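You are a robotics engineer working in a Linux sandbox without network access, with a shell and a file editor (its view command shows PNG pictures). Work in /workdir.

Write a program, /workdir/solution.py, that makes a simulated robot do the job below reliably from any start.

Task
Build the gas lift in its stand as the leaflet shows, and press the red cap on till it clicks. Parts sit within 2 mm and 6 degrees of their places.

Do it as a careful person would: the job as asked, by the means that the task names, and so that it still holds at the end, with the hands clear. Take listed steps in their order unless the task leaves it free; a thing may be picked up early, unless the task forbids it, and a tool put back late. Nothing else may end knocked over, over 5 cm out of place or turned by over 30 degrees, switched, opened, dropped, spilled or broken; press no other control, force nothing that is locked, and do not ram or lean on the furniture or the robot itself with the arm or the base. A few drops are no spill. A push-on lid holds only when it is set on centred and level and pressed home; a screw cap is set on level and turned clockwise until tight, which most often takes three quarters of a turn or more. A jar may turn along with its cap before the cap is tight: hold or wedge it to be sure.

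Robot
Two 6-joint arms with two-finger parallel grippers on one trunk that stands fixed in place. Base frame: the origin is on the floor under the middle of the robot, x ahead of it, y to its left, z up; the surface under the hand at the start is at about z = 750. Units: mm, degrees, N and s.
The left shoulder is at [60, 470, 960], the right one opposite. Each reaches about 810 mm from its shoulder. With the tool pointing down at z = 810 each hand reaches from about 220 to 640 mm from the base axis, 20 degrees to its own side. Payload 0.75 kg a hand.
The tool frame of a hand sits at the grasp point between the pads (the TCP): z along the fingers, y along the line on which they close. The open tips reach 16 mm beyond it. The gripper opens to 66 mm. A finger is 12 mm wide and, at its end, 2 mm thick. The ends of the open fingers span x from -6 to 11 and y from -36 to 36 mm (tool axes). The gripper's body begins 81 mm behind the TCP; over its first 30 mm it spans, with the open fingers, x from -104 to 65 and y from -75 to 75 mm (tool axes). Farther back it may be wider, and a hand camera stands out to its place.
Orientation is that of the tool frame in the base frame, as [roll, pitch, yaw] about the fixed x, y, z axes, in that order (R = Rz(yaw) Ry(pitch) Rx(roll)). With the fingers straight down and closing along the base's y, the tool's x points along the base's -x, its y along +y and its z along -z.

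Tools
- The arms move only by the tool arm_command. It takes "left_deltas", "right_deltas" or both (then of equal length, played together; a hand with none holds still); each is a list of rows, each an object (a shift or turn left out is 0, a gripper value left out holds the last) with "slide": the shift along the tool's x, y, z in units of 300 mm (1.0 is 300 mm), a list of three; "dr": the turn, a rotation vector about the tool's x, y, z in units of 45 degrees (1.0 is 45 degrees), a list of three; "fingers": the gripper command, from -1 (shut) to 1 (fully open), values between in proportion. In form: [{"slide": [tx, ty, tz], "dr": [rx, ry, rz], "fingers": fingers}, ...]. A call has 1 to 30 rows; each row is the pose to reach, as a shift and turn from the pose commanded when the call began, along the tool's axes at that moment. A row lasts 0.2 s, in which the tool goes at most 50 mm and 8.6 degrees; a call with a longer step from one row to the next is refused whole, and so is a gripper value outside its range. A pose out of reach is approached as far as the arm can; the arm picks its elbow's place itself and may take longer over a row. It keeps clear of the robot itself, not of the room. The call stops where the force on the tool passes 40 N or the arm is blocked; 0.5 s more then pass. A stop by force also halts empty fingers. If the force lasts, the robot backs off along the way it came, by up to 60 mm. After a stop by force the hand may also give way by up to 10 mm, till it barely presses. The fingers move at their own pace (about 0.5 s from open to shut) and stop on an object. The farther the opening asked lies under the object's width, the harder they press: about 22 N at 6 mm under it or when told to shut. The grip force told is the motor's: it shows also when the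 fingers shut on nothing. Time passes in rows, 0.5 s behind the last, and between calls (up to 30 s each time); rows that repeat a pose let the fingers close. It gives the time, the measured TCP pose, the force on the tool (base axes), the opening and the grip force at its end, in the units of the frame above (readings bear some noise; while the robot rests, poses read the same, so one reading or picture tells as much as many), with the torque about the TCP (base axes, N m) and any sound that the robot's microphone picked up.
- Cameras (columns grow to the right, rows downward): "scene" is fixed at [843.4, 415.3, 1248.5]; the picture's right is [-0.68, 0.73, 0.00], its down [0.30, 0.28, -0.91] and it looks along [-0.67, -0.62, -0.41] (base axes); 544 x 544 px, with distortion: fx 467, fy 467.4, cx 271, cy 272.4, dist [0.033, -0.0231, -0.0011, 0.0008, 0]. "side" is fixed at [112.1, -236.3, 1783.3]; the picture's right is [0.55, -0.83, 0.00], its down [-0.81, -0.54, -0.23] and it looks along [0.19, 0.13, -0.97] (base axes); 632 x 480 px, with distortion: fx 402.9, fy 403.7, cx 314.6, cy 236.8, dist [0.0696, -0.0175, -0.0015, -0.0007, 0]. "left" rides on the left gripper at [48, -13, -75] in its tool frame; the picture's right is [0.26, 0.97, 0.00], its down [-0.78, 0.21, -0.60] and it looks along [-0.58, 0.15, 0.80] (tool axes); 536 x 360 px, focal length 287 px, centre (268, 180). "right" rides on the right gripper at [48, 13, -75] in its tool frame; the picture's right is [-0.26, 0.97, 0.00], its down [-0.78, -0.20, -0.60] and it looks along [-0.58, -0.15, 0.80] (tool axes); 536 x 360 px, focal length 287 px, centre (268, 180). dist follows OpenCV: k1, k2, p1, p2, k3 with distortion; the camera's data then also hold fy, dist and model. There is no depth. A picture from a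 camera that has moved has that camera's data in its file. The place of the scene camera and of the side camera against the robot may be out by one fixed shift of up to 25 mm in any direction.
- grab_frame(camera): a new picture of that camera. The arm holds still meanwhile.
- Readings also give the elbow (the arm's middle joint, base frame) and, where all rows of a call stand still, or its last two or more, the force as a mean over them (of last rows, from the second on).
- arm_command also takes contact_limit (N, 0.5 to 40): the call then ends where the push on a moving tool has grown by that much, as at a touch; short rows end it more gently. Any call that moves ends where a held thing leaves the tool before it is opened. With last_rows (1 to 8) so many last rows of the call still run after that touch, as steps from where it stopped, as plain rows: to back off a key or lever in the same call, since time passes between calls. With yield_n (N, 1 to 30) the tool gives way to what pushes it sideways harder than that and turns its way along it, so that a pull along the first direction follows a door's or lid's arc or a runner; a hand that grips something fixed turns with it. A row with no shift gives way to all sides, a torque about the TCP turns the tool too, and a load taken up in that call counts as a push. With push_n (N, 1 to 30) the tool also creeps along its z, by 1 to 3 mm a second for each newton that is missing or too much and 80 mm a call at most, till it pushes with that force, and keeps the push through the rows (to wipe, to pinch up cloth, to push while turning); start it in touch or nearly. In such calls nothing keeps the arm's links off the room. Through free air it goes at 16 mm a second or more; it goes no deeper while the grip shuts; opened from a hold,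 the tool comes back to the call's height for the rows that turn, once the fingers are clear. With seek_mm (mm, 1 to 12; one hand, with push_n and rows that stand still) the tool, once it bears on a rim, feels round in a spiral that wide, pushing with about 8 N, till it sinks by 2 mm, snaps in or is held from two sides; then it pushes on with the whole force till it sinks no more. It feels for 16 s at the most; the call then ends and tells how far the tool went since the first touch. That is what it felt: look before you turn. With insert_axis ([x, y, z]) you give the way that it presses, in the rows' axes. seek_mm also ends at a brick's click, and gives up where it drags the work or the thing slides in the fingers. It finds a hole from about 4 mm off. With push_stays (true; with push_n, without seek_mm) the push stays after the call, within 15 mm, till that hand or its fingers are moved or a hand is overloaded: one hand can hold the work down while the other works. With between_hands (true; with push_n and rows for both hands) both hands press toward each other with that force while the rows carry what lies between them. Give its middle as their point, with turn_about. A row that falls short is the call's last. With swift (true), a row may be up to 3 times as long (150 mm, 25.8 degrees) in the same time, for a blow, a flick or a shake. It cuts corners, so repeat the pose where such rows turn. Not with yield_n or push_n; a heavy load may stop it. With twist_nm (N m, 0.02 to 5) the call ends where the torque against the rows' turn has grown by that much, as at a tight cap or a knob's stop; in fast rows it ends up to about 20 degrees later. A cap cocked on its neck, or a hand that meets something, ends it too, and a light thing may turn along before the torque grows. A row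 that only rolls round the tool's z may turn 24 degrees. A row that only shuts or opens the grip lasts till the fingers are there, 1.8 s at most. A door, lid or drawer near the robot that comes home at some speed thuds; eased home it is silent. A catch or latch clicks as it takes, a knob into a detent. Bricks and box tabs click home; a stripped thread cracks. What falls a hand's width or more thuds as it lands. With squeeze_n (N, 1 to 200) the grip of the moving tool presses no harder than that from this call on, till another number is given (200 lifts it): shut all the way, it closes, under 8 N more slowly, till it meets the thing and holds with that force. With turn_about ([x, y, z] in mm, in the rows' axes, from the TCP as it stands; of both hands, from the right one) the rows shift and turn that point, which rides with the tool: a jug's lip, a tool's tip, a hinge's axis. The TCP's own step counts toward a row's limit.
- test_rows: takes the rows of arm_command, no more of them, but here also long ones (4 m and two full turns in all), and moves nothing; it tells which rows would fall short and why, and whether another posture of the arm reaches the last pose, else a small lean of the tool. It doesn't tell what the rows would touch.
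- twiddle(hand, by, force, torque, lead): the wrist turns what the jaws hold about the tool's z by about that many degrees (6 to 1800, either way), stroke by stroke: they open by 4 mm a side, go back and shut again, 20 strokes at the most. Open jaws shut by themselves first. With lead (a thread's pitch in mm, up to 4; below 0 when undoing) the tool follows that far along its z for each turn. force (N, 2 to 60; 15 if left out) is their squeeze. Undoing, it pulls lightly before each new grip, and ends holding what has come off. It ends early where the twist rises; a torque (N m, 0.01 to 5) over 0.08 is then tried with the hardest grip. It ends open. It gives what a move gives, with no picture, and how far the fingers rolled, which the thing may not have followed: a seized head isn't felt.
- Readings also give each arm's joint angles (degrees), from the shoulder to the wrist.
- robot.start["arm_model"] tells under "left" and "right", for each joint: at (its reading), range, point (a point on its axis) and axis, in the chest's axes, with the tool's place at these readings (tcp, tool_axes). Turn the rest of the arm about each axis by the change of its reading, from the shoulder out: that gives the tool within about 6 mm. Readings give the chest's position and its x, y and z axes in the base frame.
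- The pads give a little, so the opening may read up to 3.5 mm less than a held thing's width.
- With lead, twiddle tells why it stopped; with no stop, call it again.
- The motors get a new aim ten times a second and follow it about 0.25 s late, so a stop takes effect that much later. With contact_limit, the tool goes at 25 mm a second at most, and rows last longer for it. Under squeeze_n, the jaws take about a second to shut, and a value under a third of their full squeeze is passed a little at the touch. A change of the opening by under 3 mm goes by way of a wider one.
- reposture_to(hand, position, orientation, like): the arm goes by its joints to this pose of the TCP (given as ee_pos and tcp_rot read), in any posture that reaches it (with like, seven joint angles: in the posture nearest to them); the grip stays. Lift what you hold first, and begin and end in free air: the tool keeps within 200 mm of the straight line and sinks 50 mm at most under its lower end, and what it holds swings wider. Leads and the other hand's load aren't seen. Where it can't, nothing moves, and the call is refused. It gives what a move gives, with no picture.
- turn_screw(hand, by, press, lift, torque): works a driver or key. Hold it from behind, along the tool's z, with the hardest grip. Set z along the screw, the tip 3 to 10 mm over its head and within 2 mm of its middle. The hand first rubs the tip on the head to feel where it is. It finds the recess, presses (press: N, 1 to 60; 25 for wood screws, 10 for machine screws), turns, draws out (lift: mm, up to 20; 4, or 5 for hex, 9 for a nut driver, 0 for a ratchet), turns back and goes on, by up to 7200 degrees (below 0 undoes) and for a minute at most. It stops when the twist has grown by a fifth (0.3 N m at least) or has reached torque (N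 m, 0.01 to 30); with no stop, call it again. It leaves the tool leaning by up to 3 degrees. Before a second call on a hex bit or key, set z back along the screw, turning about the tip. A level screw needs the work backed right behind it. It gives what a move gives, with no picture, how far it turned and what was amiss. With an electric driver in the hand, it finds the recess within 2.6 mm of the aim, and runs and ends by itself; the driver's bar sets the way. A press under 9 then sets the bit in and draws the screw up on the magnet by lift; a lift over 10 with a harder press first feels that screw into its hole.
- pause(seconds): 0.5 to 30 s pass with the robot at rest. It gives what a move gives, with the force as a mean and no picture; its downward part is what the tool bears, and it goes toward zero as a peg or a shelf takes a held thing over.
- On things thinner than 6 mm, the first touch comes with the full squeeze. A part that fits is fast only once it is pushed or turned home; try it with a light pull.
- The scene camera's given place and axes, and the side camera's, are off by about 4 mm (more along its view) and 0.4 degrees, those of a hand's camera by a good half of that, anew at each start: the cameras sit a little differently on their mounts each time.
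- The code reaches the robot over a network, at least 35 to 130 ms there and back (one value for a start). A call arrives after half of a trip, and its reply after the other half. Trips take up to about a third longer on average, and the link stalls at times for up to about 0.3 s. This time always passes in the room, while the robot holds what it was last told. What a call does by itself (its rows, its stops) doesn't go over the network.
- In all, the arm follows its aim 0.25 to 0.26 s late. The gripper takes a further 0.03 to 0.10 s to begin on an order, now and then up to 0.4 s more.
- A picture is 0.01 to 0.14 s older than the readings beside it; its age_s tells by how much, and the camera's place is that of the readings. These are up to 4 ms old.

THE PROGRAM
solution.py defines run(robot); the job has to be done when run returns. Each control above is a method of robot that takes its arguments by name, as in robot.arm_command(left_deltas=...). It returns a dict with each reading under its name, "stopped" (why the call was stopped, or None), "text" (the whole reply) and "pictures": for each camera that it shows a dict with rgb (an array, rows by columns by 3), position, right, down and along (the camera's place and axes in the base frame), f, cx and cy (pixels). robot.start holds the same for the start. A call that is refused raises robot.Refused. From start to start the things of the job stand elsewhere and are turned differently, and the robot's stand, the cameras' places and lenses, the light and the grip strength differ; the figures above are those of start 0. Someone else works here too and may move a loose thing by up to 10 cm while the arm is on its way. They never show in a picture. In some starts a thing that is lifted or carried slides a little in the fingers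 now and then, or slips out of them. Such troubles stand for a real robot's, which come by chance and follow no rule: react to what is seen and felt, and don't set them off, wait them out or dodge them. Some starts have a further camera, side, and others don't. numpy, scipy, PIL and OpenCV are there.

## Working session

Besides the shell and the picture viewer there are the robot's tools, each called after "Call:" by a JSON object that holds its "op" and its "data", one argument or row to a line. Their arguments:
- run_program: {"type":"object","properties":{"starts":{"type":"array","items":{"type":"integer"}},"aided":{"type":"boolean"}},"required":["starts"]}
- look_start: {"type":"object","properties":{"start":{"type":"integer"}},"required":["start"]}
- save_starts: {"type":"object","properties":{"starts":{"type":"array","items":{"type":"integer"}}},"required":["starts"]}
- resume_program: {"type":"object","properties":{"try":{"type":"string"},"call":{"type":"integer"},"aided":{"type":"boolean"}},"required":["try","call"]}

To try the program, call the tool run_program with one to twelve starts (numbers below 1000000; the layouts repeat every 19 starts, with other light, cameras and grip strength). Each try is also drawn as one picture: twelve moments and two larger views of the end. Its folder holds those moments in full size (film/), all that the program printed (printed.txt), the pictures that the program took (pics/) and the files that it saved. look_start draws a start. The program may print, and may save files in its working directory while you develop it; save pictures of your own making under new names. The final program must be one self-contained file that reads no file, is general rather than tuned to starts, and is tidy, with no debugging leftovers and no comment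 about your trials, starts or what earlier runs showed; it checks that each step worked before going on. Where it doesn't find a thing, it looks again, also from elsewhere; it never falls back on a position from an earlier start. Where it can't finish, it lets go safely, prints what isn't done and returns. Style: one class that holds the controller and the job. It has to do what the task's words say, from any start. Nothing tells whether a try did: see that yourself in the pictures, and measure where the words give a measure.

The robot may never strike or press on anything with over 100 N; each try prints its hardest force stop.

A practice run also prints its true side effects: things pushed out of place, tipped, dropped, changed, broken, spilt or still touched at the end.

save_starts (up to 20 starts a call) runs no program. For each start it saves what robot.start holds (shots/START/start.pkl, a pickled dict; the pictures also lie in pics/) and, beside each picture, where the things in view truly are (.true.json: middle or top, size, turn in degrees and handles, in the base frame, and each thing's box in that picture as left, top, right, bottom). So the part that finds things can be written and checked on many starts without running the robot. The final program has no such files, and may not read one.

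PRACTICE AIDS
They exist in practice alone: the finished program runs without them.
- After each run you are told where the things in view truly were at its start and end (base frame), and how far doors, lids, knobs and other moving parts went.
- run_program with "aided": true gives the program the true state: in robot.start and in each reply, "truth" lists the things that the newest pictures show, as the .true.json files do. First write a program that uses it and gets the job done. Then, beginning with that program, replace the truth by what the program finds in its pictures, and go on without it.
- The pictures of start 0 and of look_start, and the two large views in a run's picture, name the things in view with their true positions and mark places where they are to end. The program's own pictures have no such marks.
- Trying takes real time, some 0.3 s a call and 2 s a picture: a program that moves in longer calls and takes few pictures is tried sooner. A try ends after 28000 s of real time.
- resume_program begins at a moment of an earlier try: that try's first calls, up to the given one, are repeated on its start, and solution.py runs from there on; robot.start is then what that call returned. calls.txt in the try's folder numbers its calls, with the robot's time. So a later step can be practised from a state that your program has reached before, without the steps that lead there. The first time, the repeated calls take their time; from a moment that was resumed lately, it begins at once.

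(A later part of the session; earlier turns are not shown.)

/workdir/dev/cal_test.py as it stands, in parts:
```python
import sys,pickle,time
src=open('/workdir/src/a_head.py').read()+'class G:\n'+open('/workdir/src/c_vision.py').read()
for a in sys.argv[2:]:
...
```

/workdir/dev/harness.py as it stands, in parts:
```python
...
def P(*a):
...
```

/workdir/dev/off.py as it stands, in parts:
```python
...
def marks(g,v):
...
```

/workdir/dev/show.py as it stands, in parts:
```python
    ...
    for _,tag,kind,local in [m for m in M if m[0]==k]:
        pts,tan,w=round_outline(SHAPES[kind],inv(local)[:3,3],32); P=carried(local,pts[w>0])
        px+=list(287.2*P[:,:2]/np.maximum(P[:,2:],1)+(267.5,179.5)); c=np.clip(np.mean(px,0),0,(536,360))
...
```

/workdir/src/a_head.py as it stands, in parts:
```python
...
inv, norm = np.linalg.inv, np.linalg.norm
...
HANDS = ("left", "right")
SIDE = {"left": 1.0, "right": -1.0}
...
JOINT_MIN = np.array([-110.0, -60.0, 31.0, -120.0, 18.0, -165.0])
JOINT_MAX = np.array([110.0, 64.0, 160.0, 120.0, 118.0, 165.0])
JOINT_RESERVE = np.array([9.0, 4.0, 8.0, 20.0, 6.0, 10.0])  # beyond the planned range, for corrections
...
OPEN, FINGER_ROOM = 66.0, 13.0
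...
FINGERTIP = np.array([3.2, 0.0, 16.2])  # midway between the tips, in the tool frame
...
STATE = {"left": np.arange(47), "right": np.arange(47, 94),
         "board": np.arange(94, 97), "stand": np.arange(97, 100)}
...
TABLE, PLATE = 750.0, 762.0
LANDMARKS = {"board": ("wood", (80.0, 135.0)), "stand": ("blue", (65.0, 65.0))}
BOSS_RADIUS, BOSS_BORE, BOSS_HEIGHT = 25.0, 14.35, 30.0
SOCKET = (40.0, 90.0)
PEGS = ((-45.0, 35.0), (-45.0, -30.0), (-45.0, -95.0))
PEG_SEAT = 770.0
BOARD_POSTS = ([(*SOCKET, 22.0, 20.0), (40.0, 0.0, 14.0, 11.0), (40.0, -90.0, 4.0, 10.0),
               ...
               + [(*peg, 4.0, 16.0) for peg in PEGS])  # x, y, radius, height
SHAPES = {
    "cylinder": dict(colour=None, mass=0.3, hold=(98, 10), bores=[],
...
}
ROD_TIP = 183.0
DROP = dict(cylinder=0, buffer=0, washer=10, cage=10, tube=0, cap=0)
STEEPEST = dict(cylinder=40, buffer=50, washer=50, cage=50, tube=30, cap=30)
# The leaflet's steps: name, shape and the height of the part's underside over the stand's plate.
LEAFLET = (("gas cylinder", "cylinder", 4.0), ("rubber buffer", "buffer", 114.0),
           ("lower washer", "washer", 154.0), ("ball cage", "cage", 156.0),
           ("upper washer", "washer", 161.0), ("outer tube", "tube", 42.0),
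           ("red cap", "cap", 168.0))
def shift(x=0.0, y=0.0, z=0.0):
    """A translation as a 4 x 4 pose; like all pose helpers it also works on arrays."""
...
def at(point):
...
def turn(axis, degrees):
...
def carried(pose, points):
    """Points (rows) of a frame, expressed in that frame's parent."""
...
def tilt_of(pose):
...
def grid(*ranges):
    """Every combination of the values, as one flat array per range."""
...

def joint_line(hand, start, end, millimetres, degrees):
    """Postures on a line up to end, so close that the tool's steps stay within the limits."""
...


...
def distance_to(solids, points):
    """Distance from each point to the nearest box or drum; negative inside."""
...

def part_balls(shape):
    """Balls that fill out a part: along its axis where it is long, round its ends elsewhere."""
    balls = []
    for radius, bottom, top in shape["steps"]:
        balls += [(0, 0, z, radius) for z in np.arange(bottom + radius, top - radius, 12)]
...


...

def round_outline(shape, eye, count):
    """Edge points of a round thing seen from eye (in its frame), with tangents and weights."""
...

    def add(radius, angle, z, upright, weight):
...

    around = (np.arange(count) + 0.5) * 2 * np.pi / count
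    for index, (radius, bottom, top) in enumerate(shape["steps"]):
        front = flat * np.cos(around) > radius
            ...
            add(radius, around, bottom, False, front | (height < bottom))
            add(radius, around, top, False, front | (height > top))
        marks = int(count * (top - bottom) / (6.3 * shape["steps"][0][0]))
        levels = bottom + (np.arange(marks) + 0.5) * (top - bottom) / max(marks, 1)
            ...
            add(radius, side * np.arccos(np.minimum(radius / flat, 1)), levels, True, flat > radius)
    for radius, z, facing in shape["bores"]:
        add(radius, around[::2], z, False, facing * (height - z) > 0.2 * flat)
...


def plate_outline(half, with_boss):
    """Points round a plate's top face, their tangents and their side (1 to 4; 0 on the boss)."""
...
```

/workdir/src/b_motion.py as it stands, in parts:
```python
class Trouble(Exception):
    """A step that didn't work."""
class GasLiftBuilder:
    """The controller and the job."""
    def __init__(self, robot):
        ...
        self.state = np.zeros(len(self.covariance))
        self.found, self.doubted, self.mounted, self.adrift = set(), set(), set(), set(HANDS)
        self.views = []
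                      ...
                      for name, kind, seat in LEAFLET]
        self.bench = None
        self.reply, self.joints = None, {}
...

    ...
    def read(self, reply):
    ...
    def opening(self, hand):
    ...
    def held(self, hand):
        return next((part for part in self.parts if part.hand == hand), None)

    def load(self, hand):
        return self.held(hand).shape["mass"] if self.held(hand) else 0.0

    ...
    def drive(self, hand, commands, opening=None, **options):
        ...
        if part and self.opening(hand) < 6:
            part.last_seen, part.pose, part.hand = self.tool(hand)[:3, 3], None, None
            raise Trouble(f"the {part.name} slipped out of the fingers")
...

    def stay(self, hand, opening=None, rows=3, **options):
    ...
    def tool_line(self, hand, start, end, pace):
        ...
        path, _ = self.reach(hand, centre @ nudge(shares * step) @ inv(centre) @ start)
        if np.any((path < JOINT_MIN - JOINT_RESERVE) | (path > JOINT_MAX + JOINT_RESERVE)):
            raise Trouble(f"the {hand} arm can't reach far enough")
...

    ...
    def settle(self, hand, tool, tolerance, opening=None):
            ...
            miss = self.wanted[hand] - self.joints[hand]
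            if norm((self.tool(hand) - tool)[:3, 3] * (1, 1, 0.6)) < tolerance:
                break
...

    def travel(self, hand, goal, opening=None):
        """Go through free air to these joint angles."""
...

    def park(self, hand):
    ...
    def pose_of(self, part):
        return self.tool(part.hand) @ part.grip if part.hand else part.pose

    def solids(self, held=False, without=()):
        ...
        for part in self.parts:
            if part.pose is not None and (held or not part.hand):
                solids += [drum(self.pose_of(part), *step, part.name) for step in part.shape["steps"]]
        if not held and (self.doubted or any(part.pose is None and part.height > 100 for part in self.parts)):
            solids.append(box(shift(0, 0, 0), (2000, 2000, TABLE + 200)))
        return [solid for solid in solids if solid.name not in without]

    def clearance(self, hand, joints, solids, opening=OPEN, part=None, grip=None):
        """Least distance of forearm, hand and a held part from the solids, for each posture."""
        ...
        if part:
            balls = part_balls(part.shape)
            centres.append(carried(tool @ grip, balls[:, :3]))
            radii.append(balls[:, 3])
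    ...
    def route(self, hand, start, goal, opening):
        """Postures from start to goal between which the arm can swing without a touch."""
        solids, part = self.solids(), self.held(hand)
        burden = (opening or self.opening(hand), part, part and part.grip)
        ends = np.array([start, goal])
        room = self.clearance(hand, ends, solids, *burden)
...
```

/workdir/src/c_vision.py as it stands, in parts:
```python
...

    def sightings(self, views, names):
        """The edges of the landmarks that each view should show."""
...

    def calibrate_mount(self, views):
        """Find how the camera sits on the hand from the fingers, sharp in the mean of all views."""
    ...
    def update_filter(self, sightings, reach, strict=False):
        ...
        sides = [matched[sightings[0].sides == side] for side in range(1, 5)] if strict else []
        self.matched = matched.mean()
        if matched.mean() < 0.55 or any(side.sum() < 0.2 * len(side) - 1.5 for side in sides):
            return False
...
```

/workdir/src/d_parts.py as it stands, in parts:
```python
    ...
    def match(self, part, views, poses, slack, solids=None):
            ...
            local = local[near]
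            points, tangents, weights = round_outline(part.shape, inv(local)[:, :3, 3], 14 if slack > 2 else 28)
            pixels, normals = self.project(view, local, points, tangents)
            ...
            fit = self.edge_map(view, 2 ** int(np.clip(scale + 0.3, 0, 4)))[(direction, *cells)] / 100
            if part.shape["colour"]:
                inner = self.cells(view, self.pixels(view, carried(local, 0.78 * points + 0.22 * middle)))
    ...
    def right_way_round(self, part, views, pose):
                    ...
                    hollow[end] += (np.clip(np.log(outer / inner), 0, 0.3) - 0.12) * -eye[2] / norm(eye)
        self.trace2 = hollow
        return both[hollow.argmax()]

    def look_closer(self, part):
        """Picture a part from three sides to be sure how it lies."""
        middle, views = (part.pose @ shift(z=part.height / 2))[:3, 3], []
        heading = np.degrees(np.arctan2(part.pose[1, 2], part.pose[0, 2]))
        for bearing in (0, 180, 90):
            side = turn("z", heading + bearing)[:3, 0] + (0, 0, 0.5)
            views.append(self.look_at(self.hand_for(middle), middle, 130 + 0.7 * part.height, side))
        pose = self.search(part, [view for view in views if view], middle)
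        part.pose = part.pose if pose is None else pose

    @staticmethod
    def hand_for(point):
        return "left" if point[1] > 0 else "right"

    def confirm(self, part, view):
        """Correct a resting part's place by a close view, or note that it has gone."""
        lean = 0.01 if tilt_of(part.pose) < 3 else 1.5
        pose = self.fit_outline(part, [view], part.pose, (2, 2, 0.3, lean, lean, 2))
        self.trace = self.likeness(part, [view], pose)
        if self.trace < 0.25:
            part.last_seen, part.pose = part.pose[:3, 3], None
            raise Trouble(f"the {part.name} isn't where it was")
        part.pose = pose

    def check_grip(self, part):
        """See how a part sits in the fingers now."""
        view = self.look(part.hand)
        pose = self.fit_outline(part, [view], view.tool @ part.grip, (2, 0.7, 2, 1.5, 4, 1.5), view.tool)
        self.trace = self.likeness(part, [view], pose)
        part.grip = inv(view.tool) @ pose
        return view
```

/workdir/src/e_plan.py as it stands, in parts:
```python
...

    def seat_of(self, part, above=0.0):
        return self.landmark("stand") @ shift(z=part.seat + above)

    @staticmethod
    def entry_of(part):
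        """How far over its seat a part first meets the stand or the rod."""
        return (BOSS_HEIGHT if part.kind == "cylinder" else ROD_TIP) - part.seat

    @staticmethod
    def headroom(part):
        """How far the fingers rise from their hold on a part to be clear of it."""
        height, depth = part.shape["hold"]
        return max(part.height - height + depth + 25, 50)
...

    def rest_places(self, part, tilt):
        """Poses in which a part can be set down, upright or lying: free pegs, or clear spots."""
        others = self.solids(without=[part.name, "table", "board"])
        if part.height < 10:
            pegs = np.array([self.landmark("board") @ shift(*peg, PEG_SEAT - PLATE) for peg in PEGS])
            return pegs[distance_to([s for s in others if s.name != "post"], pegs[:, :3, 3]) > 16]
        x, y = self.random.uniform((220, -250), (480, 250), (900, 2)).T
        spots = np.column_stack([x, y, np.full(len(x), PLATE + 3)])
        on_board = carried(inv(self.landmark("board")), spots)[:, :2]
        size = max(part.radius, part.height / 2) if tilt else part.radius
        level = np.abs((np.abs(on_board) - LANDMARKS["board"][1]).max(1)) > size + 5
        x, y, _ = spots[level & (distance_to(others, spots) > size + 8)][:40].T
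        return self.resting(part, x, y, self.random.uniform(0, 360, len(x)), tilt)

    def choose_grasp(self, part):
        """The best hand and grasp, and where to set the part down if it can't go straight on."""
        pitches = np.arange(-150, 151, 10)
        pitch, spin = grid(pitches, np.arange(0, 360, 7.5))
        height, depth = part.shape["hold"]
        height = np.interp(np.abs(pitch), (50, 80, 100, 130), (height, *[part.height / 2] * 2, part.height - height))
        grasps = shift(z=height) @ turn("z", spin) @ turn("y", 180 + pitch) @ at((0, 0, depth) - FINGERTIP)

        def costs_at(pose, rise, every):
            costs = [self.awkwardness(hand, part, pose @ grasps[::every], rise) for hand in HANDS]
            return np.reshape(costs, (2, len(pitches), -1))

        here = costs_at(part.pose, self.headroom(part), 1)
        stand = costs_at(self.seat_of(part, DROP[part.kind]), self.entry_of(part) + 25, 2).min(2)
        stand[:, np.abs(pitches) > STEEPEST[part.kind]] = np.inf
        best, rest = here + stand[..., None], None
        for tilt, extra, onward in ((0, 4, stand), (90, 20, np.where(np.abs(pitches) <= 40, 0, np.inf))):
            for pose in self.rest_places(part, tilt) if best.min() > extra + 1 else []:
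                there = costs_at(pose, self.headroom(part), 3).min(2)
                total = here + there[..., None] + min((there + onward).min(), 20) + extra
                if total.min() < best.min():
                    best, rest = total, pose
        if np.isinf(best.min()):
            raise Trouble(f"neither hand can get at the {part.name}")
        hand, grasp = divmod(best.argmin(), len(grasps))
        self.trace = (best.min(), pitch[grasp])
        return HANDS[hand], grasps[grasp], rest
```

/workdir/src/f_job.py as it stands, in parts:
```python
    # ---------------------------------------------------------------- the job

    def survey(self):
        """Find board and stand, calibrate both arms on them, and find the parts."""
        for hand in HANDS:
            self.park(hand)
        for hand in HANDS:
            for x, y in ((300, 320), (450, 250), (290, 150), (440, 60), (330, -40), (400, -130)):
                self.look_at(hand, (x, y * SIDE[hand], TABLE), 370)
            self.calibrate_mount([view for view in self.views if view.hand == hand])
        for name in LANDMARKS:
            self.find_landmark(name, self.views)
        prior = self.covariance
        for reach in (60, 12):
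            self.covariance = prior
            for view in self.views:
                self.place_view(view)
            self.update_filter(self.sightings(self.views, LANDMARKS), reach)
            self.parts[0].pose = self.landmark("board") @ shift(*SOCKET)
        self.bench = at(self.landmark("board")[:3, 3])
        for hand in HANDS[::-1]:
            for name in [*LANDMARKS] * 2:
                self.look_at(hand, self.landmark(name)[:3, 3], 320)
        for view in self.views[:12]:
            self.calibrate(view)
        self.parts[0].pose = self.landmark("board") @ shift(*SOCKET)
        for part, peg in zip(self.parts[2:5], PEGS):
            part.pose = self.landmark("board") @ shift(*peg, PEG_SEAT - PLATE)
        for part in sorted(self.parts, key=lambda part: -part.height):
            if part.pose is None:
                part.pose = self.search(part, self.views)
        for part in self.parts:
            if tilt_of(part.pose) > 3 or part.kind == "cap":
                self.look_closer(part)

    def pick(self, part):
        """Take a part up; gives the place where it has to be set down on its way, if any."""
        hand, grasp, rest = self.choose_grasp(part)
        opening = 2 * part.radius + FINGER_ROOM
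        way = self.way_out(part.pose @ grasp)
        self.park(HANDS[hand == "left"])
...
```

View /workdir/my/a.png

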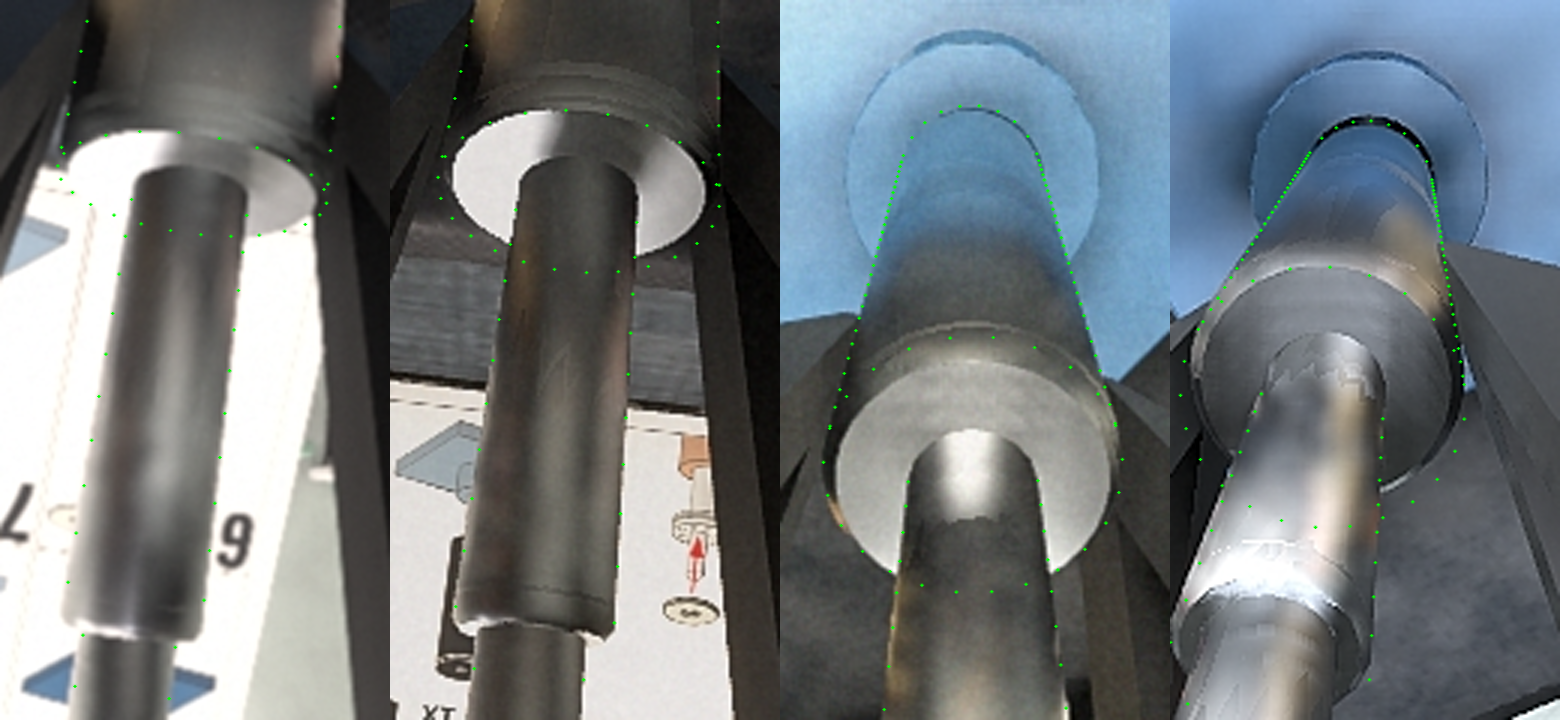

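```bash
cd /workdir && cp -r src src_v1 && python - <<'E'
def sub(f,*pairs):
    s=open(f).read()
    for a,b in pairs:
        assert a in s,(f,a); s=s.replace(a,b)
    open(f,'w').write(s)
def between(f,a,b,new):
    s=open(f).read(); i=s.index(a); j=s.index(b,i) if b else len(s); open(f,'w').write(s[:i]+new+s[j:])
open('dev/ed.py','w').write('''def sub(f,*pairs):
    f='/workdir/'+f; s=open(f).read()
    for a,b in pairs:
        assert a in s,(f,a); s=s.replace(a,b)
    open(f,'w').write(s)
def between(f,a,b,new):
    f='/workdir/'+f; s=open(f).read(); i=s.index(a); j=s.index(b,i+1) if b else len(s); open(f,'w').write(s[:i]+new+s[j:])
A,B,C,D,E,F=('src/'+n+'.py' for n in('a_head','b_motion','c_vision','d_parts','e_plan','f_job'))
''')
between('src/a_head.py','SHAPES = {','# The leaflet','''# hold: height of the grasp and how far the tips reach past it; pitch: the hand's steepest, best
# and steepest lean at the stand; drop: from how high over its seat the part is let slide home.
SHAPES = {
    "cylinder": dict(colour=None, mass=0.3, hold=(98, 10), pitch=(-40, 0, 10), drop=0, bevel=1.5,
                     steps=[(14, 0, 110), (6, 110, 150), (4, 150, 177)], bores=[]),
    "buffer": dict(colour="orange", mass=0, hold=(10, 6), pitch=(-50, 10, 50), drop=0, bevel=0.3,
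                   steps=[(13, 0, 16)], bores=[(6.35, 16, 1), (6.35, 0, -1)]),
    "washer": dict(colour="steel", mass=0, hold=(1, 4.5), pitch=(-50, 10, 50), drop=8, bevel=0.25,
                   steps=[(13, 0, 2)], bores=[(4.45, 2, 1), (4.45, 0, -1)]),
    "cage": dict(colour="steel", mass=0, hold=(2.5, 5.5), pitch=(-50, 10, 50), drop=8, bevel=0.15,
                 steps=[(13, 0.9, 4.1)], bores=[(4.45, 4.1, 1), (4.45, 0.9, -1)]),
    "tube": dict(colour="dark", mass=0.2, hold=(106, 10), pitch=(-30, -5, 20), drop=0, bevel=0.3,
                 steps=[(25, 0, 126)], bores=[(4.8, 126, 1), (18, 0, -1)]),
    "cap": dict(colour="red", mass=0, hold=(11, 6), pitch=(-30, 0, 30), drop=0, bevel=0,
                steps=[(11, 0, 17)], bores=[(4.5, 0, -1)]),
}
ROD_TIP = 183.0
''')
sub('src/a_head.py',('''            add(radius, around, top, False, front | (height > top))
''','''            add(radius - part.bevel, around, top, False, front | (height > top))
        else:
            add(radius, around[::2], bottom, False, front[..., ::2] & (height > bottom))
'''),('def round_outline(shape,','def round_outline(part,'),('enumerate(shape["steps"])','enumerate(part.steps)'),('shape["steps"][0][0]','part.radius'),('shape["bores"]','part.bores'),
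('def part_balls(shape)','def part_balls(part)'),('in shape["steps"]:','in part.steps:'))
between('src/b_motion.py','        self.found, self.doubted','        self.bench = None','''        self.found, self.mounted, self.adrift = set(), set(), set(HANDS)
        self.views = []
        # A part's pose is kept relative to its carrier: a hand, a landmark or the table.
        self.parts = [SimpleNamespace(name=name, kind=kind, seat=seat, carrier=None, local=None,
                                      fitted=False, **SHAPES[kind]) for name, kind, seat in LEAFLET]
        for part in self.parts:
            part.radius, part.height = part.steps[0][0], part.steps[0][1] + part.steps[-1][2]
''')
sub('src/b_motion.py',('if part.hand == hand)','if part.carrier == hand)'),('.shape["mass"]','.mass'),
('part.last_seen, part.pose, part.hand = self.tool(hand)[:3, 3], None, None','part.carrier = None'),
('''        return self.tool(part.hand) @ part.grip if part.hand else part.pose
''','''        return self.frame_of(part.carrier) @ part.local

    def frame_of(self, carrier):
        if carrier in HANDS:
            return self.tool(carrier)
        return self.landmark(carrier) if carrier in LANDMARKS else np.eye(4)

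    def carrier_at(self, pose):
        """The plate that a part at this pose rests on, or else the table."""
        under = [name for name in self.found
                 if np.all(np.abs((inv(self.landmark(name)) @ pose)[:2, 3]) < LANDMARKS[name][1])]
        return under[0] if under else "table"

    def note(self, part, pose, carrier=None):
        part.carrier = carrier or self.carrier_at(pose)
        part.local = inv(self.frame_of(part.carrier)) @ pose
'''),
('if part.pose is not None and (held or not part.hand):','if part.carrier and (held or part.carrier not in HANDS):'),
('for step in part.shape["steps"]]','for step in part.steps]'),
('''        if not held and (self.doubted or any(part.pose is None and part.height > 100 for part in self.parts)):
''','''        unseen = len(self.found) < 2 or any(part.height > 100 and not part.carrier for part in self.parts)
        if unseen and not held:
'''),
('opening=OPEN, part=None, grip=None):','opening=OPEN, part=None):'),('part_balls(part.shape)','part_balls(part)'),('tool @ grip,','tool @ part.local,'),
('''        solids, part = self.solids(), self.held(hand)
        burden = (opening or self.opening(hand), part, part and part.grip)
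''','''        solids, burden = self.solids(), (opening or self.opening(hand), self.held(hand))
'''),
('(1, 1, 0.6)','(1, 1, 0.4)'),
('''    def travel(self''','''    def withdraw(self, hand, distance):
        """Draw the hand up out of its work, as far as the arm allows."""
        aim = self.aim(hand)
        lifts = np.linspace(0, distance, int(distance / 10) + 2)[:, None] * self.way_out(aim)
        path = self.reach(hand, at(lifts) @ aim)[0]
        self.follow(hand, [path[0], *itertools.takewhile(within_reserve, path[1:])])

    def travel(self'''),
('if np.any((path < JOINT_MIN - JOINT_RESERVE) | (path > JOINT_MAX + JOINT_RESERVE)):','if not within_reserve(path):'))
sub('src/a_head.py',('def joint_line(','''def within_reserve(joints):
    return np.all((joints > JOINT_MIN - JOINT_RESERVE) & (joints < JOINT_MAX + JOINT_RESERVE))


def joint_line('''))
between('src/c_vision.py','    def sightings(','    def calibrate_mount','''    def loosen(self, name, millimetres):
        """Allow for a landmark having been shifted."""
        if name in LANDMARKS:
            self.covariance[STATE[name], STATE[name]] += (millimetres * np.array([1, 1, 0.35])) ** 2

    def sightings(self, views, names):
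        """The edges of the landmarks, and of the parts built on the stand, that each view should show."""
        found, solids = [], self.solids(held=True)
        for view, name in itertools.product(views, names):
            colour, half = LANDMARKS[name]
            edges = [plate_outline(half, name == "stand")]
            for part in (part for part in self.parts[1:] if part.fitted and name == "stand"):
                points, tangents, shown = round_outline(part, (inv(self.pose_of(part)) @ view.camera)[:3, 3], 24)
                edges.append((points[shown > 0] + (0, 0, part.seat), tangents[shown > 0], -shown[shown > 0]))
            points, tangents, sides = map(np.concatenate, zip(*edges))
            seen = self.in_sight(view, carried(self.landmark(name), points), solids)
            if seen.sum() >= 12:
                found.append(SimpleNamespace(view=view, name=name, colour=colour, points=points[seen],
                                             tangents=tangents[seen], sides=sides[seen]))
        return found

    def calibrate(self, view):
        """Update the filter by the landmarks in a view, the nearer first; note those that don't fit."""
        self.fade_local_error(view.hand, view.joints)
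        self.place_view(view)
        names = sorted(self.found, key=lambda name: norm((self.landmark(name) - view.tool)[:2, 3]))
        for sight in self.sightings([view], names):
            if self.update_filter([sight], 9, strict=True):
                view.anchors.add(sight.name)
            elif len(sight.points) > 25:
                view.doubts.add(sight.name)
        self.place_view(view)

''')
sub('src/c_vision.py',('''        self.matched = matched.mean()
        if matched.mean() < 0.55 or''','''        on_plate = np.concatenate([sight.sides > 0 for sight in sightings])
        share = max(matched.mean(), matched[on_plate].sum() / (on_plate.sum() + 8))
        if share < 0.55 or'''))
sub('src/d_parts.py',('round_outline(part.shape,','round_outline(part,'),('part.shape["colour"]','part.colour'),('part.shape["steps"]','part.steps'),('        self.trace2 = hollow\n',''))
between('src/d_parts.py','    def look_closer','','''    def look_closer(self, part):
        """Picture a part from three sides to be sure how it lies."""
        pose, views = self.pose_of(part), []
        middle = (pose @ shift(z=part.height / 2))[:3, 3]
        for bearing in np.degrees(np.arctan2(pose[1, 2], pose[0, 2])) + (0, 180, 90):
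            side = turn("z", bearing)[:3, 0] + (0, 0, 0.5)
            views.append(self.look_at(self.hand_for(middle), middle, 130 + 0.7 * part.height, side))
        better = self.search(part, [view for view in views if view], middle)
        self.note(part, pose if better is None else better)

    def hand_for(self, point):
        """The empty hand that is nearest to a point."""
        return max((hand for hand in HANDS if not self.held(hand)), key=lambda hand: SIDE[hand] * point[1])

    def confirm(self, part, view):
        """Correct a resting part's place by a close view, or note that it has gone."""
        lean = 0.01 if tilt_of(part.local) < 3 else 1.5
        pose = self.fit_outline(part, [view], self.pose_of(part), (2, 2, 0.3, lean, lean, 2))
        self.trace = self.likeness(part, [view], pose)
        if self.trace < 0.25:
            part.carrier = None
            raise Trouble(f"the {part.name} isn't where it was")
        self.note(part, pose)

    def check_grip(self, part):
        """See how a part sits in the fingers now: much as it did, or slid and swung."""
        view = self.look(part.carrier)

        def place(x, z, swing):
            return view.tool @ shift(x, 0, z + 12) @ turn("y", swing) @ shift(z=-12) @ part.local

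        guesses = np.column_stack(grid(np.arange(-12, 13, 4), np.arange(-16, 21, 4), np.arange(-88, 89, 4)))
        poses = [self.fit_outline(part, [view], pose, (2, 0.7, 2, 1.5, 3, 1.5), view.tool)
                 for pose in (place(0, 0, 0), self.best_guesses(part, [view], place, guesses, (0.6, 0.6, 1))[0])]
        likeness = np.array([self.likeness(part, [view], pose) for pose in poses])
        self.trace = likeness
        part.local = inv(view.tool) @ poses[(likeness - (0, 0.06)).argmax()]
        return view

''')
between('src/e_plan.py','    def seat_of','    @staticmethod\n    def headroom','''    @staticmethod
    def seat_of(part):
        """A part's berth on the stand; entry is how far above it the part first meets boss or rod."""
        top = BOSS_HEIGHT if part.kind == "cylinder" else ROD_TIP
        return SimpleNamespace(carrier="stand", local=shift(z=part.seat), entry=top - part.seat,
                               drop=part.drop, final=True)

''')
between('src/e_plan.py','    def rest_places','','''    def rest_places(self, part, tilt):
        """Berths in which a part can be set down, upright or lying: free pegs, or clear spots."""
        others = self.solids(without=[part.name, "table", "board"])
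        if part.height < 10:
            pegs = [SimpleNamespace(carrier="board", local=shift(*peg, PEG_SEAT), entry=8, drop=0, final=False)
                    for peg in PEGS]
            others = [solid for solid in others if solid.name != "post"]
            return [peg for peg in pegs if distance_to(others, self.pose_of(peg)[:3, 3]) > 16]
        size = max(part.radius, part.height / 2) if tilt else part.radius
        nearest = self.bench[0, 3] - TABLE_EDGE + size
        x, y, heading = np.random.default_rng(0).uniform((nearest, -250, 0), (520, 250, 360), (900, 3)).T
        spots = np.column_stack([x, y, np.full(len(x), PLATE + 3)])
        on_board = carried(inv(self.landmark("board")), spots)[:, :2]
        level = np.abs((np.abs(on_board) - LANDMARKS["board"][1]).max(1)) > size + 5
        good = np.flatnonzero(level & (distance_to(others, spots) > size + 8))[:40]
        return [SimpleNamespace(carrier="table", local=pose, entry=0, drop=0, final=False)
                for pose in self.resting(part, x[good], y[good], heading[good], tilt)]

    def plan(self, part):
        """The best hand and grasp for a part, and its next berth: its seat, or a rest on the way."""
        pitches = np.arange(-150, 151, 10)
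        pitch, spin = grid(pitches, np.arange(0, 360, 7.5))
        height, depth = part.hold
        height = np.interp(np.abs(pitch), (50, 80, 100, 130), (height, *[part.height / 2] * 2, part.height - height))
        grasps = shift(z=height) @ turn("z", spin) @ turn("y", 180 + pitch) @ at((0, 0, depth) - FINGERTIP)

        def costs_at(pose, rise, every):
            costs = [self.awkwardness(hand, part, pose @ grasps[::every], rise) for hand in HANDS]
            return np.reshape(costs, (2, len(pitches), -1))

        if part.carrier in HANDS:
            here = np.full((2, len(pitches), 1), np.inf)
            held_pitch = np.degrees(np.arctan2(part.local[0, 2], -part.local[2, 2]))
            here[HANDS.index(part.carrier), np.abs(pitches - held_pitch).argmin()] = 0
        else:
            here = costs_at(self.pose_of(part), self.headroom(part), 1)
        berth = self.seat_of(part)
        rise = max(berth.entry + 25 - berth.drop, self.headroom(part) - 15)
        stand = costs_at(shift(z=berth.drop) @ self.pose_of(berth), rise, 2).min(2)
        least, ideal, most = part.pitch
        stand += np.where((pitches < least) | (pitches > most), np.inf, ((pitches - ideal) / 22) ** 2)
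        best = here + stand[..., None]
        for tilt, extra, onward in ((0, 4, stand), (90, 20, np.where(np.abs(pitches) <= 40, 0, np.inf))):
            for rest in self.rest_places(part, tilt) if best.min() > extra + 1 else []:
                there = costs_at(self.pose_of(rest), self.headroom(part), 3).min(2)
                total = here + there[..., None] + min((there + onward).min(), 20) + extra
                if total.min() < best.min():
                    best, berth = total, rest
        if np.isinf(best.min()):
            raise Trouble(f"neither hand can deal with the {part.name}")
        hand, *grasp = np.unravel_index(best.argmin(), best.shape)
        self.trace = (best.min(), pitches[grasp[0]])
        return HANDS[hand], grasps.reshape(len(pitches), -1, 4, 4)[tuple(grasp)], berth

''')
sub('src/e_plan.py',('part.shape["hold"]','part.hold'))
sub('src/a_head.py',('PEG_SEAT = 770.0','PEG_SEAT = 8.0\nTABLE_EDGE = 150.0  # the table reaches at least this far from the middle of the board toward the robot'))
open('src/f_job.py','w').write('''    # ---------------------------------------------------------------- the job

    def survey(self):
        """Look over the table with the empty hands, and find whatever isn't known."""
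        hands = [hand for hand in HANDS if not self.held(hand)]
        lost = [name for name in LANDMARKS if name not in self.found]
        self.views = []
        for hand in hands:
            self.park(hand)
            for x, y in ((300, 320), (450, 250), (290, 150), (440, 60), (330, -40), (400, -130)):
                self.look_at(hand, (x, y * SIDE[hand], TABLE), 370)
            if hand not in self.mounted:
                self.calibrate_mount([view for view in self.views if view.hand == hand])
        overview = list(self.views)
        if lost:
            self.find_landmarks(lost)
            for hand, name in itertools.product(hands[::-1], lost * 2):
                self.look_at(hand, self.landmark(name)[:3, 3], 320)
            for view in overview:
                self.calibrate(view)
        homes = [shift(*SOCKET), None, *(shift(*peg, PEG_SEAT) for peg in PEGS), None, None]
        missing = [(part, home) for part, home in zip(self.parts, homes) if not part.carrier]
        for part, home in sorted(missing, key=lambda entry: -entry[0].height):
            pose = None if home is None else self.landmark("board") @ home
            if pose is None or self.likeness(part, self.views, pose) < 0.2:
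                pose = self.search(part, self.views)
            if pose is not None:
                self.note(part, pose)
        for part, _ in missing:
            if part.carrier and (tilt_of(part.local) > 3 or part.kind == "cap"):
                self.look_closer(part)

    def find_landmarks(self, names):
        for name in names:
            self.loosen(name, 30)
            self.find_landmark(name, self.views)
        prior = self.covariance
        for reach in (60 if self.bench is None else 25, 12):
            self.covariance = prior
            for view in self.views:
                self.place_view(view)
            self.update_filter(self.sightings(self.views, names), reach)
        if self.bench is None:
            self.bench = at(self.landmark("board")[:3, 3])

    def pick(self, part):
        """Take a part up, and see how it sits in the fingers."""
        hand, grasp, _ = self.plan(part)
        way = self.way_out(self.pose_of(part) @ grasp)
        self.park(HANDS[hand == "left"])
        self.travel(hand, self.reach(hand, at(self.headroom(part) * way) @ self.pose_of(part) @ grasp)[0],
                    2 * part.radius + FINGER_ROOM)
        for height, tolerance in ((25, 2.5), (0, 1.2)):
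            self.confirm(part, self.look(hand))
            self.settle(hand, at(height * way) @ self.pose_of(part) @ grasp, tolerance)
        self.stay(hand, 0, 5)
        self.loosen(part.carrier, 2)
        if abs(self.opening(hand) + 1.5 - 2 * part.radius) > 4:
            part.carrier = None
            raise Trouble(f"the fingers didn't get hold of the {part.name}")
        self.note(part, self.pose_of(part), hand)
        part.local[1, 3] = 0
        self.withdraw(hand, 50)
        self.check_grip(part)

    def bring(self, part, berth):
        """Carry a held part over a berth; gives its turn about the berth's axis."""
        hand, spins = part.carrier, turn("z", np.arange(0, 360, 5))
        height = berth.entry + 25
        tools = self.pose_of(berth) @ spins @ inv(part.local)
        joints = self.reach(hand, shift(z=height) @ tools)[0]
        costs = self.awkwardness(hand, part, shift(z=berth.drop + 2) @ tools, height - berth.drop - 7)
        costs += norm(joints - self.joints[hand], axis=1) / 500
        if np.isinf(costs.min()):
            raise Trouble(f"the {part.name} sits too crooked in the fingers")
        self.park(HANDS[hand == "left"])
        self.travel(hand, joints[costs.argmin()])
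        return spins[costs.argmin()]

    def bearing(self, hand):
        """The upward force on a hand."""
        return self.reply.get(hand + "_mean force", self.reply[hand + "_force"])[2]

    def sink(self, hand, tool, start, end):
        """Lower the hand over a pose in short steps; gives the height where it is held up, if it is."""
        forces = [self.bearing(hand)]
        for height in np.linspace(start, end, int((start - end) / 4) + 2)[1:]:
            stopped = self.steer(hand, shift(z=height) @ tool, 4)
            forces.append(self.bearing(hand))
            reached = (self.tool(hand) - tool)[2, 3]
            self.trace = np.round(forces, 1)[-7:]
            if stopped or forces[-1] - np.median(forces[-7:-1]) > 3 or reached - height > 7:
                return reached
        return None

    def lower(self, part, berth):
        """Lower a held part into a berth, feeling for the way in wherever it is held up."""
        hand, spin = part.carrier, self.bring(part, berth)
        height = berth.entry + 7
        for attempt, offset in enumerate(((0, 0), *FEELING)):
            view = self.check_grip(part)
            if berth.final and "stand" not in view.anchors and attempt < 2:
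                self.verify_stand()
            tool = self.pose_of(berth) @ spin @ inv(part.local)
            heading = np.degrees(np.arctan2(tool[1, 0], tool[0, 0]))
            tool = at(turn("z", heading)[:3, :2] @ offset) @ tool
            self.settle(hand, shift(z=height) @ tool, 1.0 if attempt and berth.entry else 3)
            if attempt:
                held_up = self.sink(hand, tool, height, berth.drop or -10)
                if held_up is None or held_up < (10 if part.kind == "cap" else 4.5):
                    self.loosen(berth.carrier, 1)
                    return
                height = held_up + 7
                self.steer(hand, shift(z=height + 3) @ tool)
        raise Trouble(f"the {part.name} won't go on")

    def verify_stand(self):
        pass

    def let_go(self, part, berth):
        hand = part.carrier
        self.steer(hand, shift(z=(self.tool(hand) - self.aim(hand))[2, 3]) @ self.aim(hand))
        self.note(part, self.pose_of(berth) if berth.entry else self.pose_of(part))
        self.stay(hand, 2 * part.radius + FINGER_ROOM)
        self.withdraw(hand, max(berth.entry + 25, self.headroom(part)))

''')
sub('src/f_job.py',('self.note(part, self.pose_of(berth) if berth.entry else self.pose_of(part))','self.note(part, self.pose_of(berth))'))
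sub('src/a_head.py',('ROD_TIP = 183.0\n','''ROD_TIP = 183.0
# Where a part is tried when it is held up: mm toward the hand's camera, and sideways.
FEELING = ((0, 0), (0, 0), (-2.5, 0), (2.5, 0), (0, 2), (0, -2), (-5, 0), (5, 0), (-2.5, 2.5), (2.5, -2.5),
           (-2.5, -2.5), (2.5, 2.5), (-7.5, 0), (7.5, 0))
'''))
E
cat > dev/spy.py <<'E'
TN={'tube':'outer tube','cap':'retaining cap','buffer':'rubber buffer','cylinder':'gas cylinder','washer':'bearing washer','cage':'ball cage'}
def V(a,n=1): return '['+' '.join('%g'%(x+0) for x in np.round(np.ravel(a).astype(float),n))+']'
def tru(g,p):
    if p.carrier is None: return 'none'
    pose=g.pose_of(p); c=(pose@shift(z=p.height/2+(1 if p.kind in('cylinder','cap') else 0)))[:3,3]
    ts=[t for t in g.robot.fresh if t['name']==TN[p.kind]]; st=g.robot.truth.get('gas lift stand')
    s='m%s/%.0f'%(V(c-g.landmark('stand')[:3,3]),tilt_of(pose))
    if ts and st:
        t=min(ts,key=lambda t:norm(t['centre']-c)); s+=' t%s/%s'%(V(np.array(t['centre'])-[*st['centre'][:2],762]),t['tilt'])
    return s
def gstr(G): return V(G[:3,3])+V(np.degrees([np.arctan2(G[0,2],-G[2,2]),np.arcsin(G[1,2])]))
def spy(name,after):
    if not hasattr(GasLiftBuilder,name): return
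    old=getattr(GasLiftBuilder,name)
    def new(g,*a,**k):
        try: r=old(g,*a,**k)
        except Trouble as e:
            if not hasattr(e,'told'): P('#%d p%d %s TROUBLE %s'%(len(g.robot.log)-1,g.robot.npic-1,name,e),V(g.likes[-2:],2)); e.told=1
            raise
        t=after(g,r,*a,**k)
        if t: P('#%d p%d %s'%(len(g.robot.log)-1,g.robot.npic-1,t))
        return r
    setattr(GasLiftBuilder,name,new)
def keep(g,p,v,tag):
    g.robot.marks.append((g.robot.npic-1,tag,p.kind,inv(v.camera)@(v.tool@p.local if p.carrier in HANDS else g.pose_of(p)))); return ''
def an(v): return ''.join(a[0] for a in v.anchors)+''.join('?'+a[0] for a in v.doubts)
GasLiftBuilder.likes=[]; GasLiftBuilder.forces=[]
spy('likeness',lambda g,r,*a:g.likes.append(r))
spy('bearing',lambda g,r,*a:g.forces.append(r))
def pitch_of(G): G=inv(G); return np.degrees(np.arctan2(G[0,2],-G[2,2]))
spy('plan',lambda g,r,p,*a:('' if r[2].final else 'rest %s/%.0f'%(V(g.pose_of(r[2])[:3,3],0),tilt_of(r[2].local))) if p.carrier in HANDS else '=== %s %s pitch %.0f %s q%s'%(p.name,r[0],pitch_of(r[1]),'' if r[2].final else 'relay',V(g.reach(r[0],g.pose_of(p)@r[1])[0],0)))
spy('confirm',lambda g,r,p,v:'confirm %.2f %s %s'%(g.likes[-1],tru(g,p),an(v))+keep(g,p,v,'c'))
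spy('check_grip',lambda g,v,p,*a:'cg %s w%.1f %s %s %s'%(V(g.likes[-2:],2),g.opening(p.carrier),gstr(p.local),tru(g,p),an(v))+keep(g,p,v,'g'))
spy('search',lambda g,r,p,*a:'search %s %s %s'%(p.kind,None if r is None else V((r@shift(z=p.height/2))[:3,3],0)+'/%.0f'%tilt_of(r),V(g.likes[-3:],2)))
spy('sink',lambda g,r,h,t,a,b,*_:'sink %.0f..%.0f -> %s F%s lag%s'%(a,b,r and round(r,1),V(g.forces[-6:]),V((g.tool(h)-g.aim(h))[:3,3])))
for n in('pick','lower','survey','travel','let_go'): spy(n,lambda *a,**k:'')
def status(g,h,tag):
    P('#%d'%(len(g.robot.log)-1),tag,'lag',V((g.tool(h)-g.aim(h))[:3,3]),'F',V(g.reply[h+'_force'],0),'w',g.opening(h),[l for l in g.reply['text'].split('\n') if not l.startswith(('left_','right_','chest','time_s')) and 'joints allow' not in l])
E
cat > dev/e13.py <<'E'
def main(rec):
    g=GasLiftBuilder(rec); g.survey(); P(V(g.likes,2))
    for p in g.parts:
        while True:
            g.pick(p); h,_,b=g.plan(p); g.lower(p,b)
            if b.final: break
            g.let_go(p,b)
        if p.kind=='cap':
            g.check_grip(p); T=g.aim(h)
            for z in range(-4,-45,-4):
                g.steer(h,shift(z=z)@T,3); status(g,h,'z=%.0f'%z); t=g.reply['text']; s=g.reply['stopped']
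                g.check_grip(p)
                if 'click' in t or s: break
        g.let_go(p,b); v=g.look(h); P('released',tru(g,p),'%.2f'%g.likeness(p,[v],g.pose_of(p)),an(v)); keep(g,p,v,'s'); p.fitted=True
E
sed -i 's/round_outline(SHAPES\[kind\],/round_outline(SimpleNamespace(radius=SHAPES[kind]["steps"][0][0],**SHAPES[kind]),/' dev/show.py
python build.py dev/spy.py dev/e13.py
```

```text
1357 lines
```

Call:
{"op": "run_program", "data": {
  "starts": [13,2],
  "aided": true
}}

```text
start 13: the program ran to its end; ended at 339 s after 171 calls; force stops 1, the hardest at 40 N; side effects: gl board is still touched; picture: runs/014_start13/film.png
truly, at the start (base frame, mm): gas lift stand middle [363.0, -4.0, 771.0], turned 174.0 degrees; gas cylinder middle [376.0, -137.0, 851.0], turned -89.0 degrees; rubber buffer middle [251.0, -17.0, 758.0], turned 134.0 degrees; bearing washer middle [292.0, -193.0, 771.0], turned -89.0 degrees; ball cage middle [293.0, -258.0, 772.0], turned -89.0 degrees; bearing washer middle [294.0, -323.0, 771.0], turned -89.0 degrees; outer tube middle [393.0, -192.0, 825.0], turned 178.0 degrees; retaining cap middle [408.0, -259.0, 771.0], turned -7.0 degrees; gas lift parts board middle [337.0, -228.0, 766.0], turned -89.0 degrees; screw middle [536.0, 174.0, 821.0], turned -90.0 degrees; gas lift leaflet middle [670.0, -60.0, 963.0], turned -90.0 degrees; flat screwdriver middle [718.0, -292.0, 764.0], turned 6.0 degrees; tension knob middle [664.0, -489.0, 846.0], turned to 720.0 degrees (shut 0.0, open 2160.0); chair seat middle [728.0, -18.0, 790.0], turned -90.0 degrees; rocking housing middle [719.0, -485.0, 809.0], turned to -0.0 degrees (shut 0.0, open 12.0)
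truly, at the end (base frame, mm): gas lift stand middle [363.0, -4.0, 771.0], turned 174.0 degrees; gas cylinder middle [363.0, -4.0, 855.0], turned -104.0 degrees; rubber buffer middle [364.0, -4.0, 884.0], turned 17.0 degrees; bearing washer middle [364.0, -5.0, 917.0], turned -40.0 degrees; ball cage middle [297.0, -255.0, 772.0], turned -89.0 degrees; bearing washer middle [298.0, -319.0, 771.0], turned -90.0 degrees; outer tube middle [397.0, -189.0, 825.0], turned 177.0 degrees; retaining cap middle [412.0, -257.0, 771.0], turned -8.0 degrees; gas lift parts board middle [342.0, -225.0, 766.0], turned -90.0 degrees; flat screwdriver middle [718.0, -292.0, 764.0], turned 6.0 degrees; gas lift leaflet middle [670.0, -60.0, 963.0], turned -90.0 degrees; cross-head screwdriver middle [566.0, 350.0, 764.0], turned -95.0 degrees
truly, parts that move: tension knob turns from 0 (shut) to 2160 (open) degrees: 720 at the start, 720 to 720 on the way, 720 at the end; rocking housing turns from 0 (shut) to 12 (open) degrees: -0 at the start, -0 to -0 on the way, -0 at the end
 line 1321, in new
    try: r=old(g,*a,**k)
           ~~~^^^^^^^^^^
  File "solution.py", line 1199, in pick
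    self.settle(hand, at(height * way) @ self.pose_of(part) @ grasp, tolerance)
    ~~~~~~~~~~~^^^^^^^^^^^^^^^^^^^^^^^^^^^^^^^^^^^^^^^^^^^^^^^^^^^^^^^^^^^^^^^^
  File "solution.py", line 478, in settle
    raise Trouble(f"the {hand} hand met something: {self.reply['stopped']}")
<run_path>.Trouble: the right hand met something: stopped in row 7 (right hand): the force on the tool passed its limit at 40 N (the readings are from after the stop); the commanded pose is now the measured one

start 2: the program ran to its end; ended at 268 s after 133 calls; force stops 0; side effects: none; picture: runs/014_start2/film.png
truly, at the start (base frame, mm): gas lift stand middle [298.0, 247.0, 771.0], turned 36.0 degrees; gas cylinder middle [384.0, 74.0, 851.0], turned -95.0 degrees; rubber buffer middle [367.0, -41.0, 770.0], turned 46.0 degrees; bearing washer middle [295.0, 27.0, 771.0], turned -95.0 degrees; ball cage middle [289.0, -38.0, 772.0], turned -95.0 degrees; bearing washer middle [283.0, -103.0, 771.0], turned -95.0 degrees; outer tube middle [383.0, -130.0, 825.0], turned -104.0 degrees; retaining cap middle [379.0, -220.0, 759.0], turned -147.0 degrees; gas lift parts board middle [337.0, -12.0, 766.0], turned -95.0 degrees; screw middle [536.0, 374.0, 821.0], turned -90.0 degrees; gas lift leaflet middle [670.0, 140.0, 963.0], turned -90.0 degrees; screw middle [663.0, 367.0, 821.0], turned -90.0 degrees; flat screwdriver middle [718.0, -92.0, 764.0], turned 6.0 degrees; chair seat middle [728.0, 182.0, 790.0], turned -90.0 degrees; tension knob middle [664.0, -289.0, 846.0], turned to 720.0 degrees (shut 0.0, open 2160.0)
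truly, at the end (base frame, mm): gas lift stand middle [298.0, 247.0, 771.0], turned 36.0 degrees; gas cylinder middle [298.0, 246.0, 855.0], turned -100.0 degrees; rubber buffer middle [298.0, 246.0, 884.0], turned -13.0 degrees; bearing washer middle [235.0, 118.0, 751.0], turned -135.0 degrees; ball cage middle [288.0, -37.0, 772.0], turned -95.0 degrees; bearing washer middle [283.0, -102.0, 771.0], turned -95.0 degrees; outer tube middle [383.0, -129.0, 825.0], turned -103.0 degrees; retaining cap middle [379.0, -220.0, 759.0], turned -147.0 degrees; gas lift parts board middle [336.0, -11.0, 766.0], turned -95.0 degrees; screw middle [536.0, 374.0, 821.0], turned -90.0 degrees; gas lift leaflet middle [670.0, 140.0, 963.0], turned -90.0 degrees; screw middle [663.0, 367.0, 821.0], turned -90.0 degrees; gas lift column middle [746.0, -284.0, 1078.0], slid to 100.0 (shut 0.0, open 100.0); chair seat middle [728.0, 182.0, 790.0], turned -90.0 degrees
truly, parts that move: tension knob turns from 0 (shut) to 2160 (open) degrees: 720 at the start, 720 to 720 on the way, 720 at the end; gas lift column slides from 0 (shut) to 100 (open) mm: 100 at the start, 100 to 100 on the way, 100 at the end; rocking housing turns from 0 (shut) to 12 (open) degrees: -0 at the start, -0 to -0 on the way, -0 at the end; height lever turns from 0 (shut) to 10 (open) degrees: -0 at the start, -0 to -0 on the way, -0 at the end
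s.argmin()])
    ~~~~~~~~~~~^^^^^^^^^^^^^^^^^^^^^^^^^^^^^^
  File "solution.py", line 1321, in new
    try: r=old(g,*a,**k)
           ~~~^^^^^^^^^^
  File "solution.py", line 498, in travel
    if self.follow(hand, path, opening):
       ~~~~~~~~~~~^^^^^^^^^^^^^^^^^^^^^
  File "solution.py", line 450, in follow
    return self.drive(hand, commands, opening, **options)
           ~~~~~~~~~~^^^^^^^^^^^^^^^^^^^^^^^^^^^^^^^^^^^^
  File "solution.py", line 424, in drive
    raise Trouble(f"the {part.name} slipped out of the fingers")
<run_path>.Trouble: the lower washer slipped out of the fingers
```

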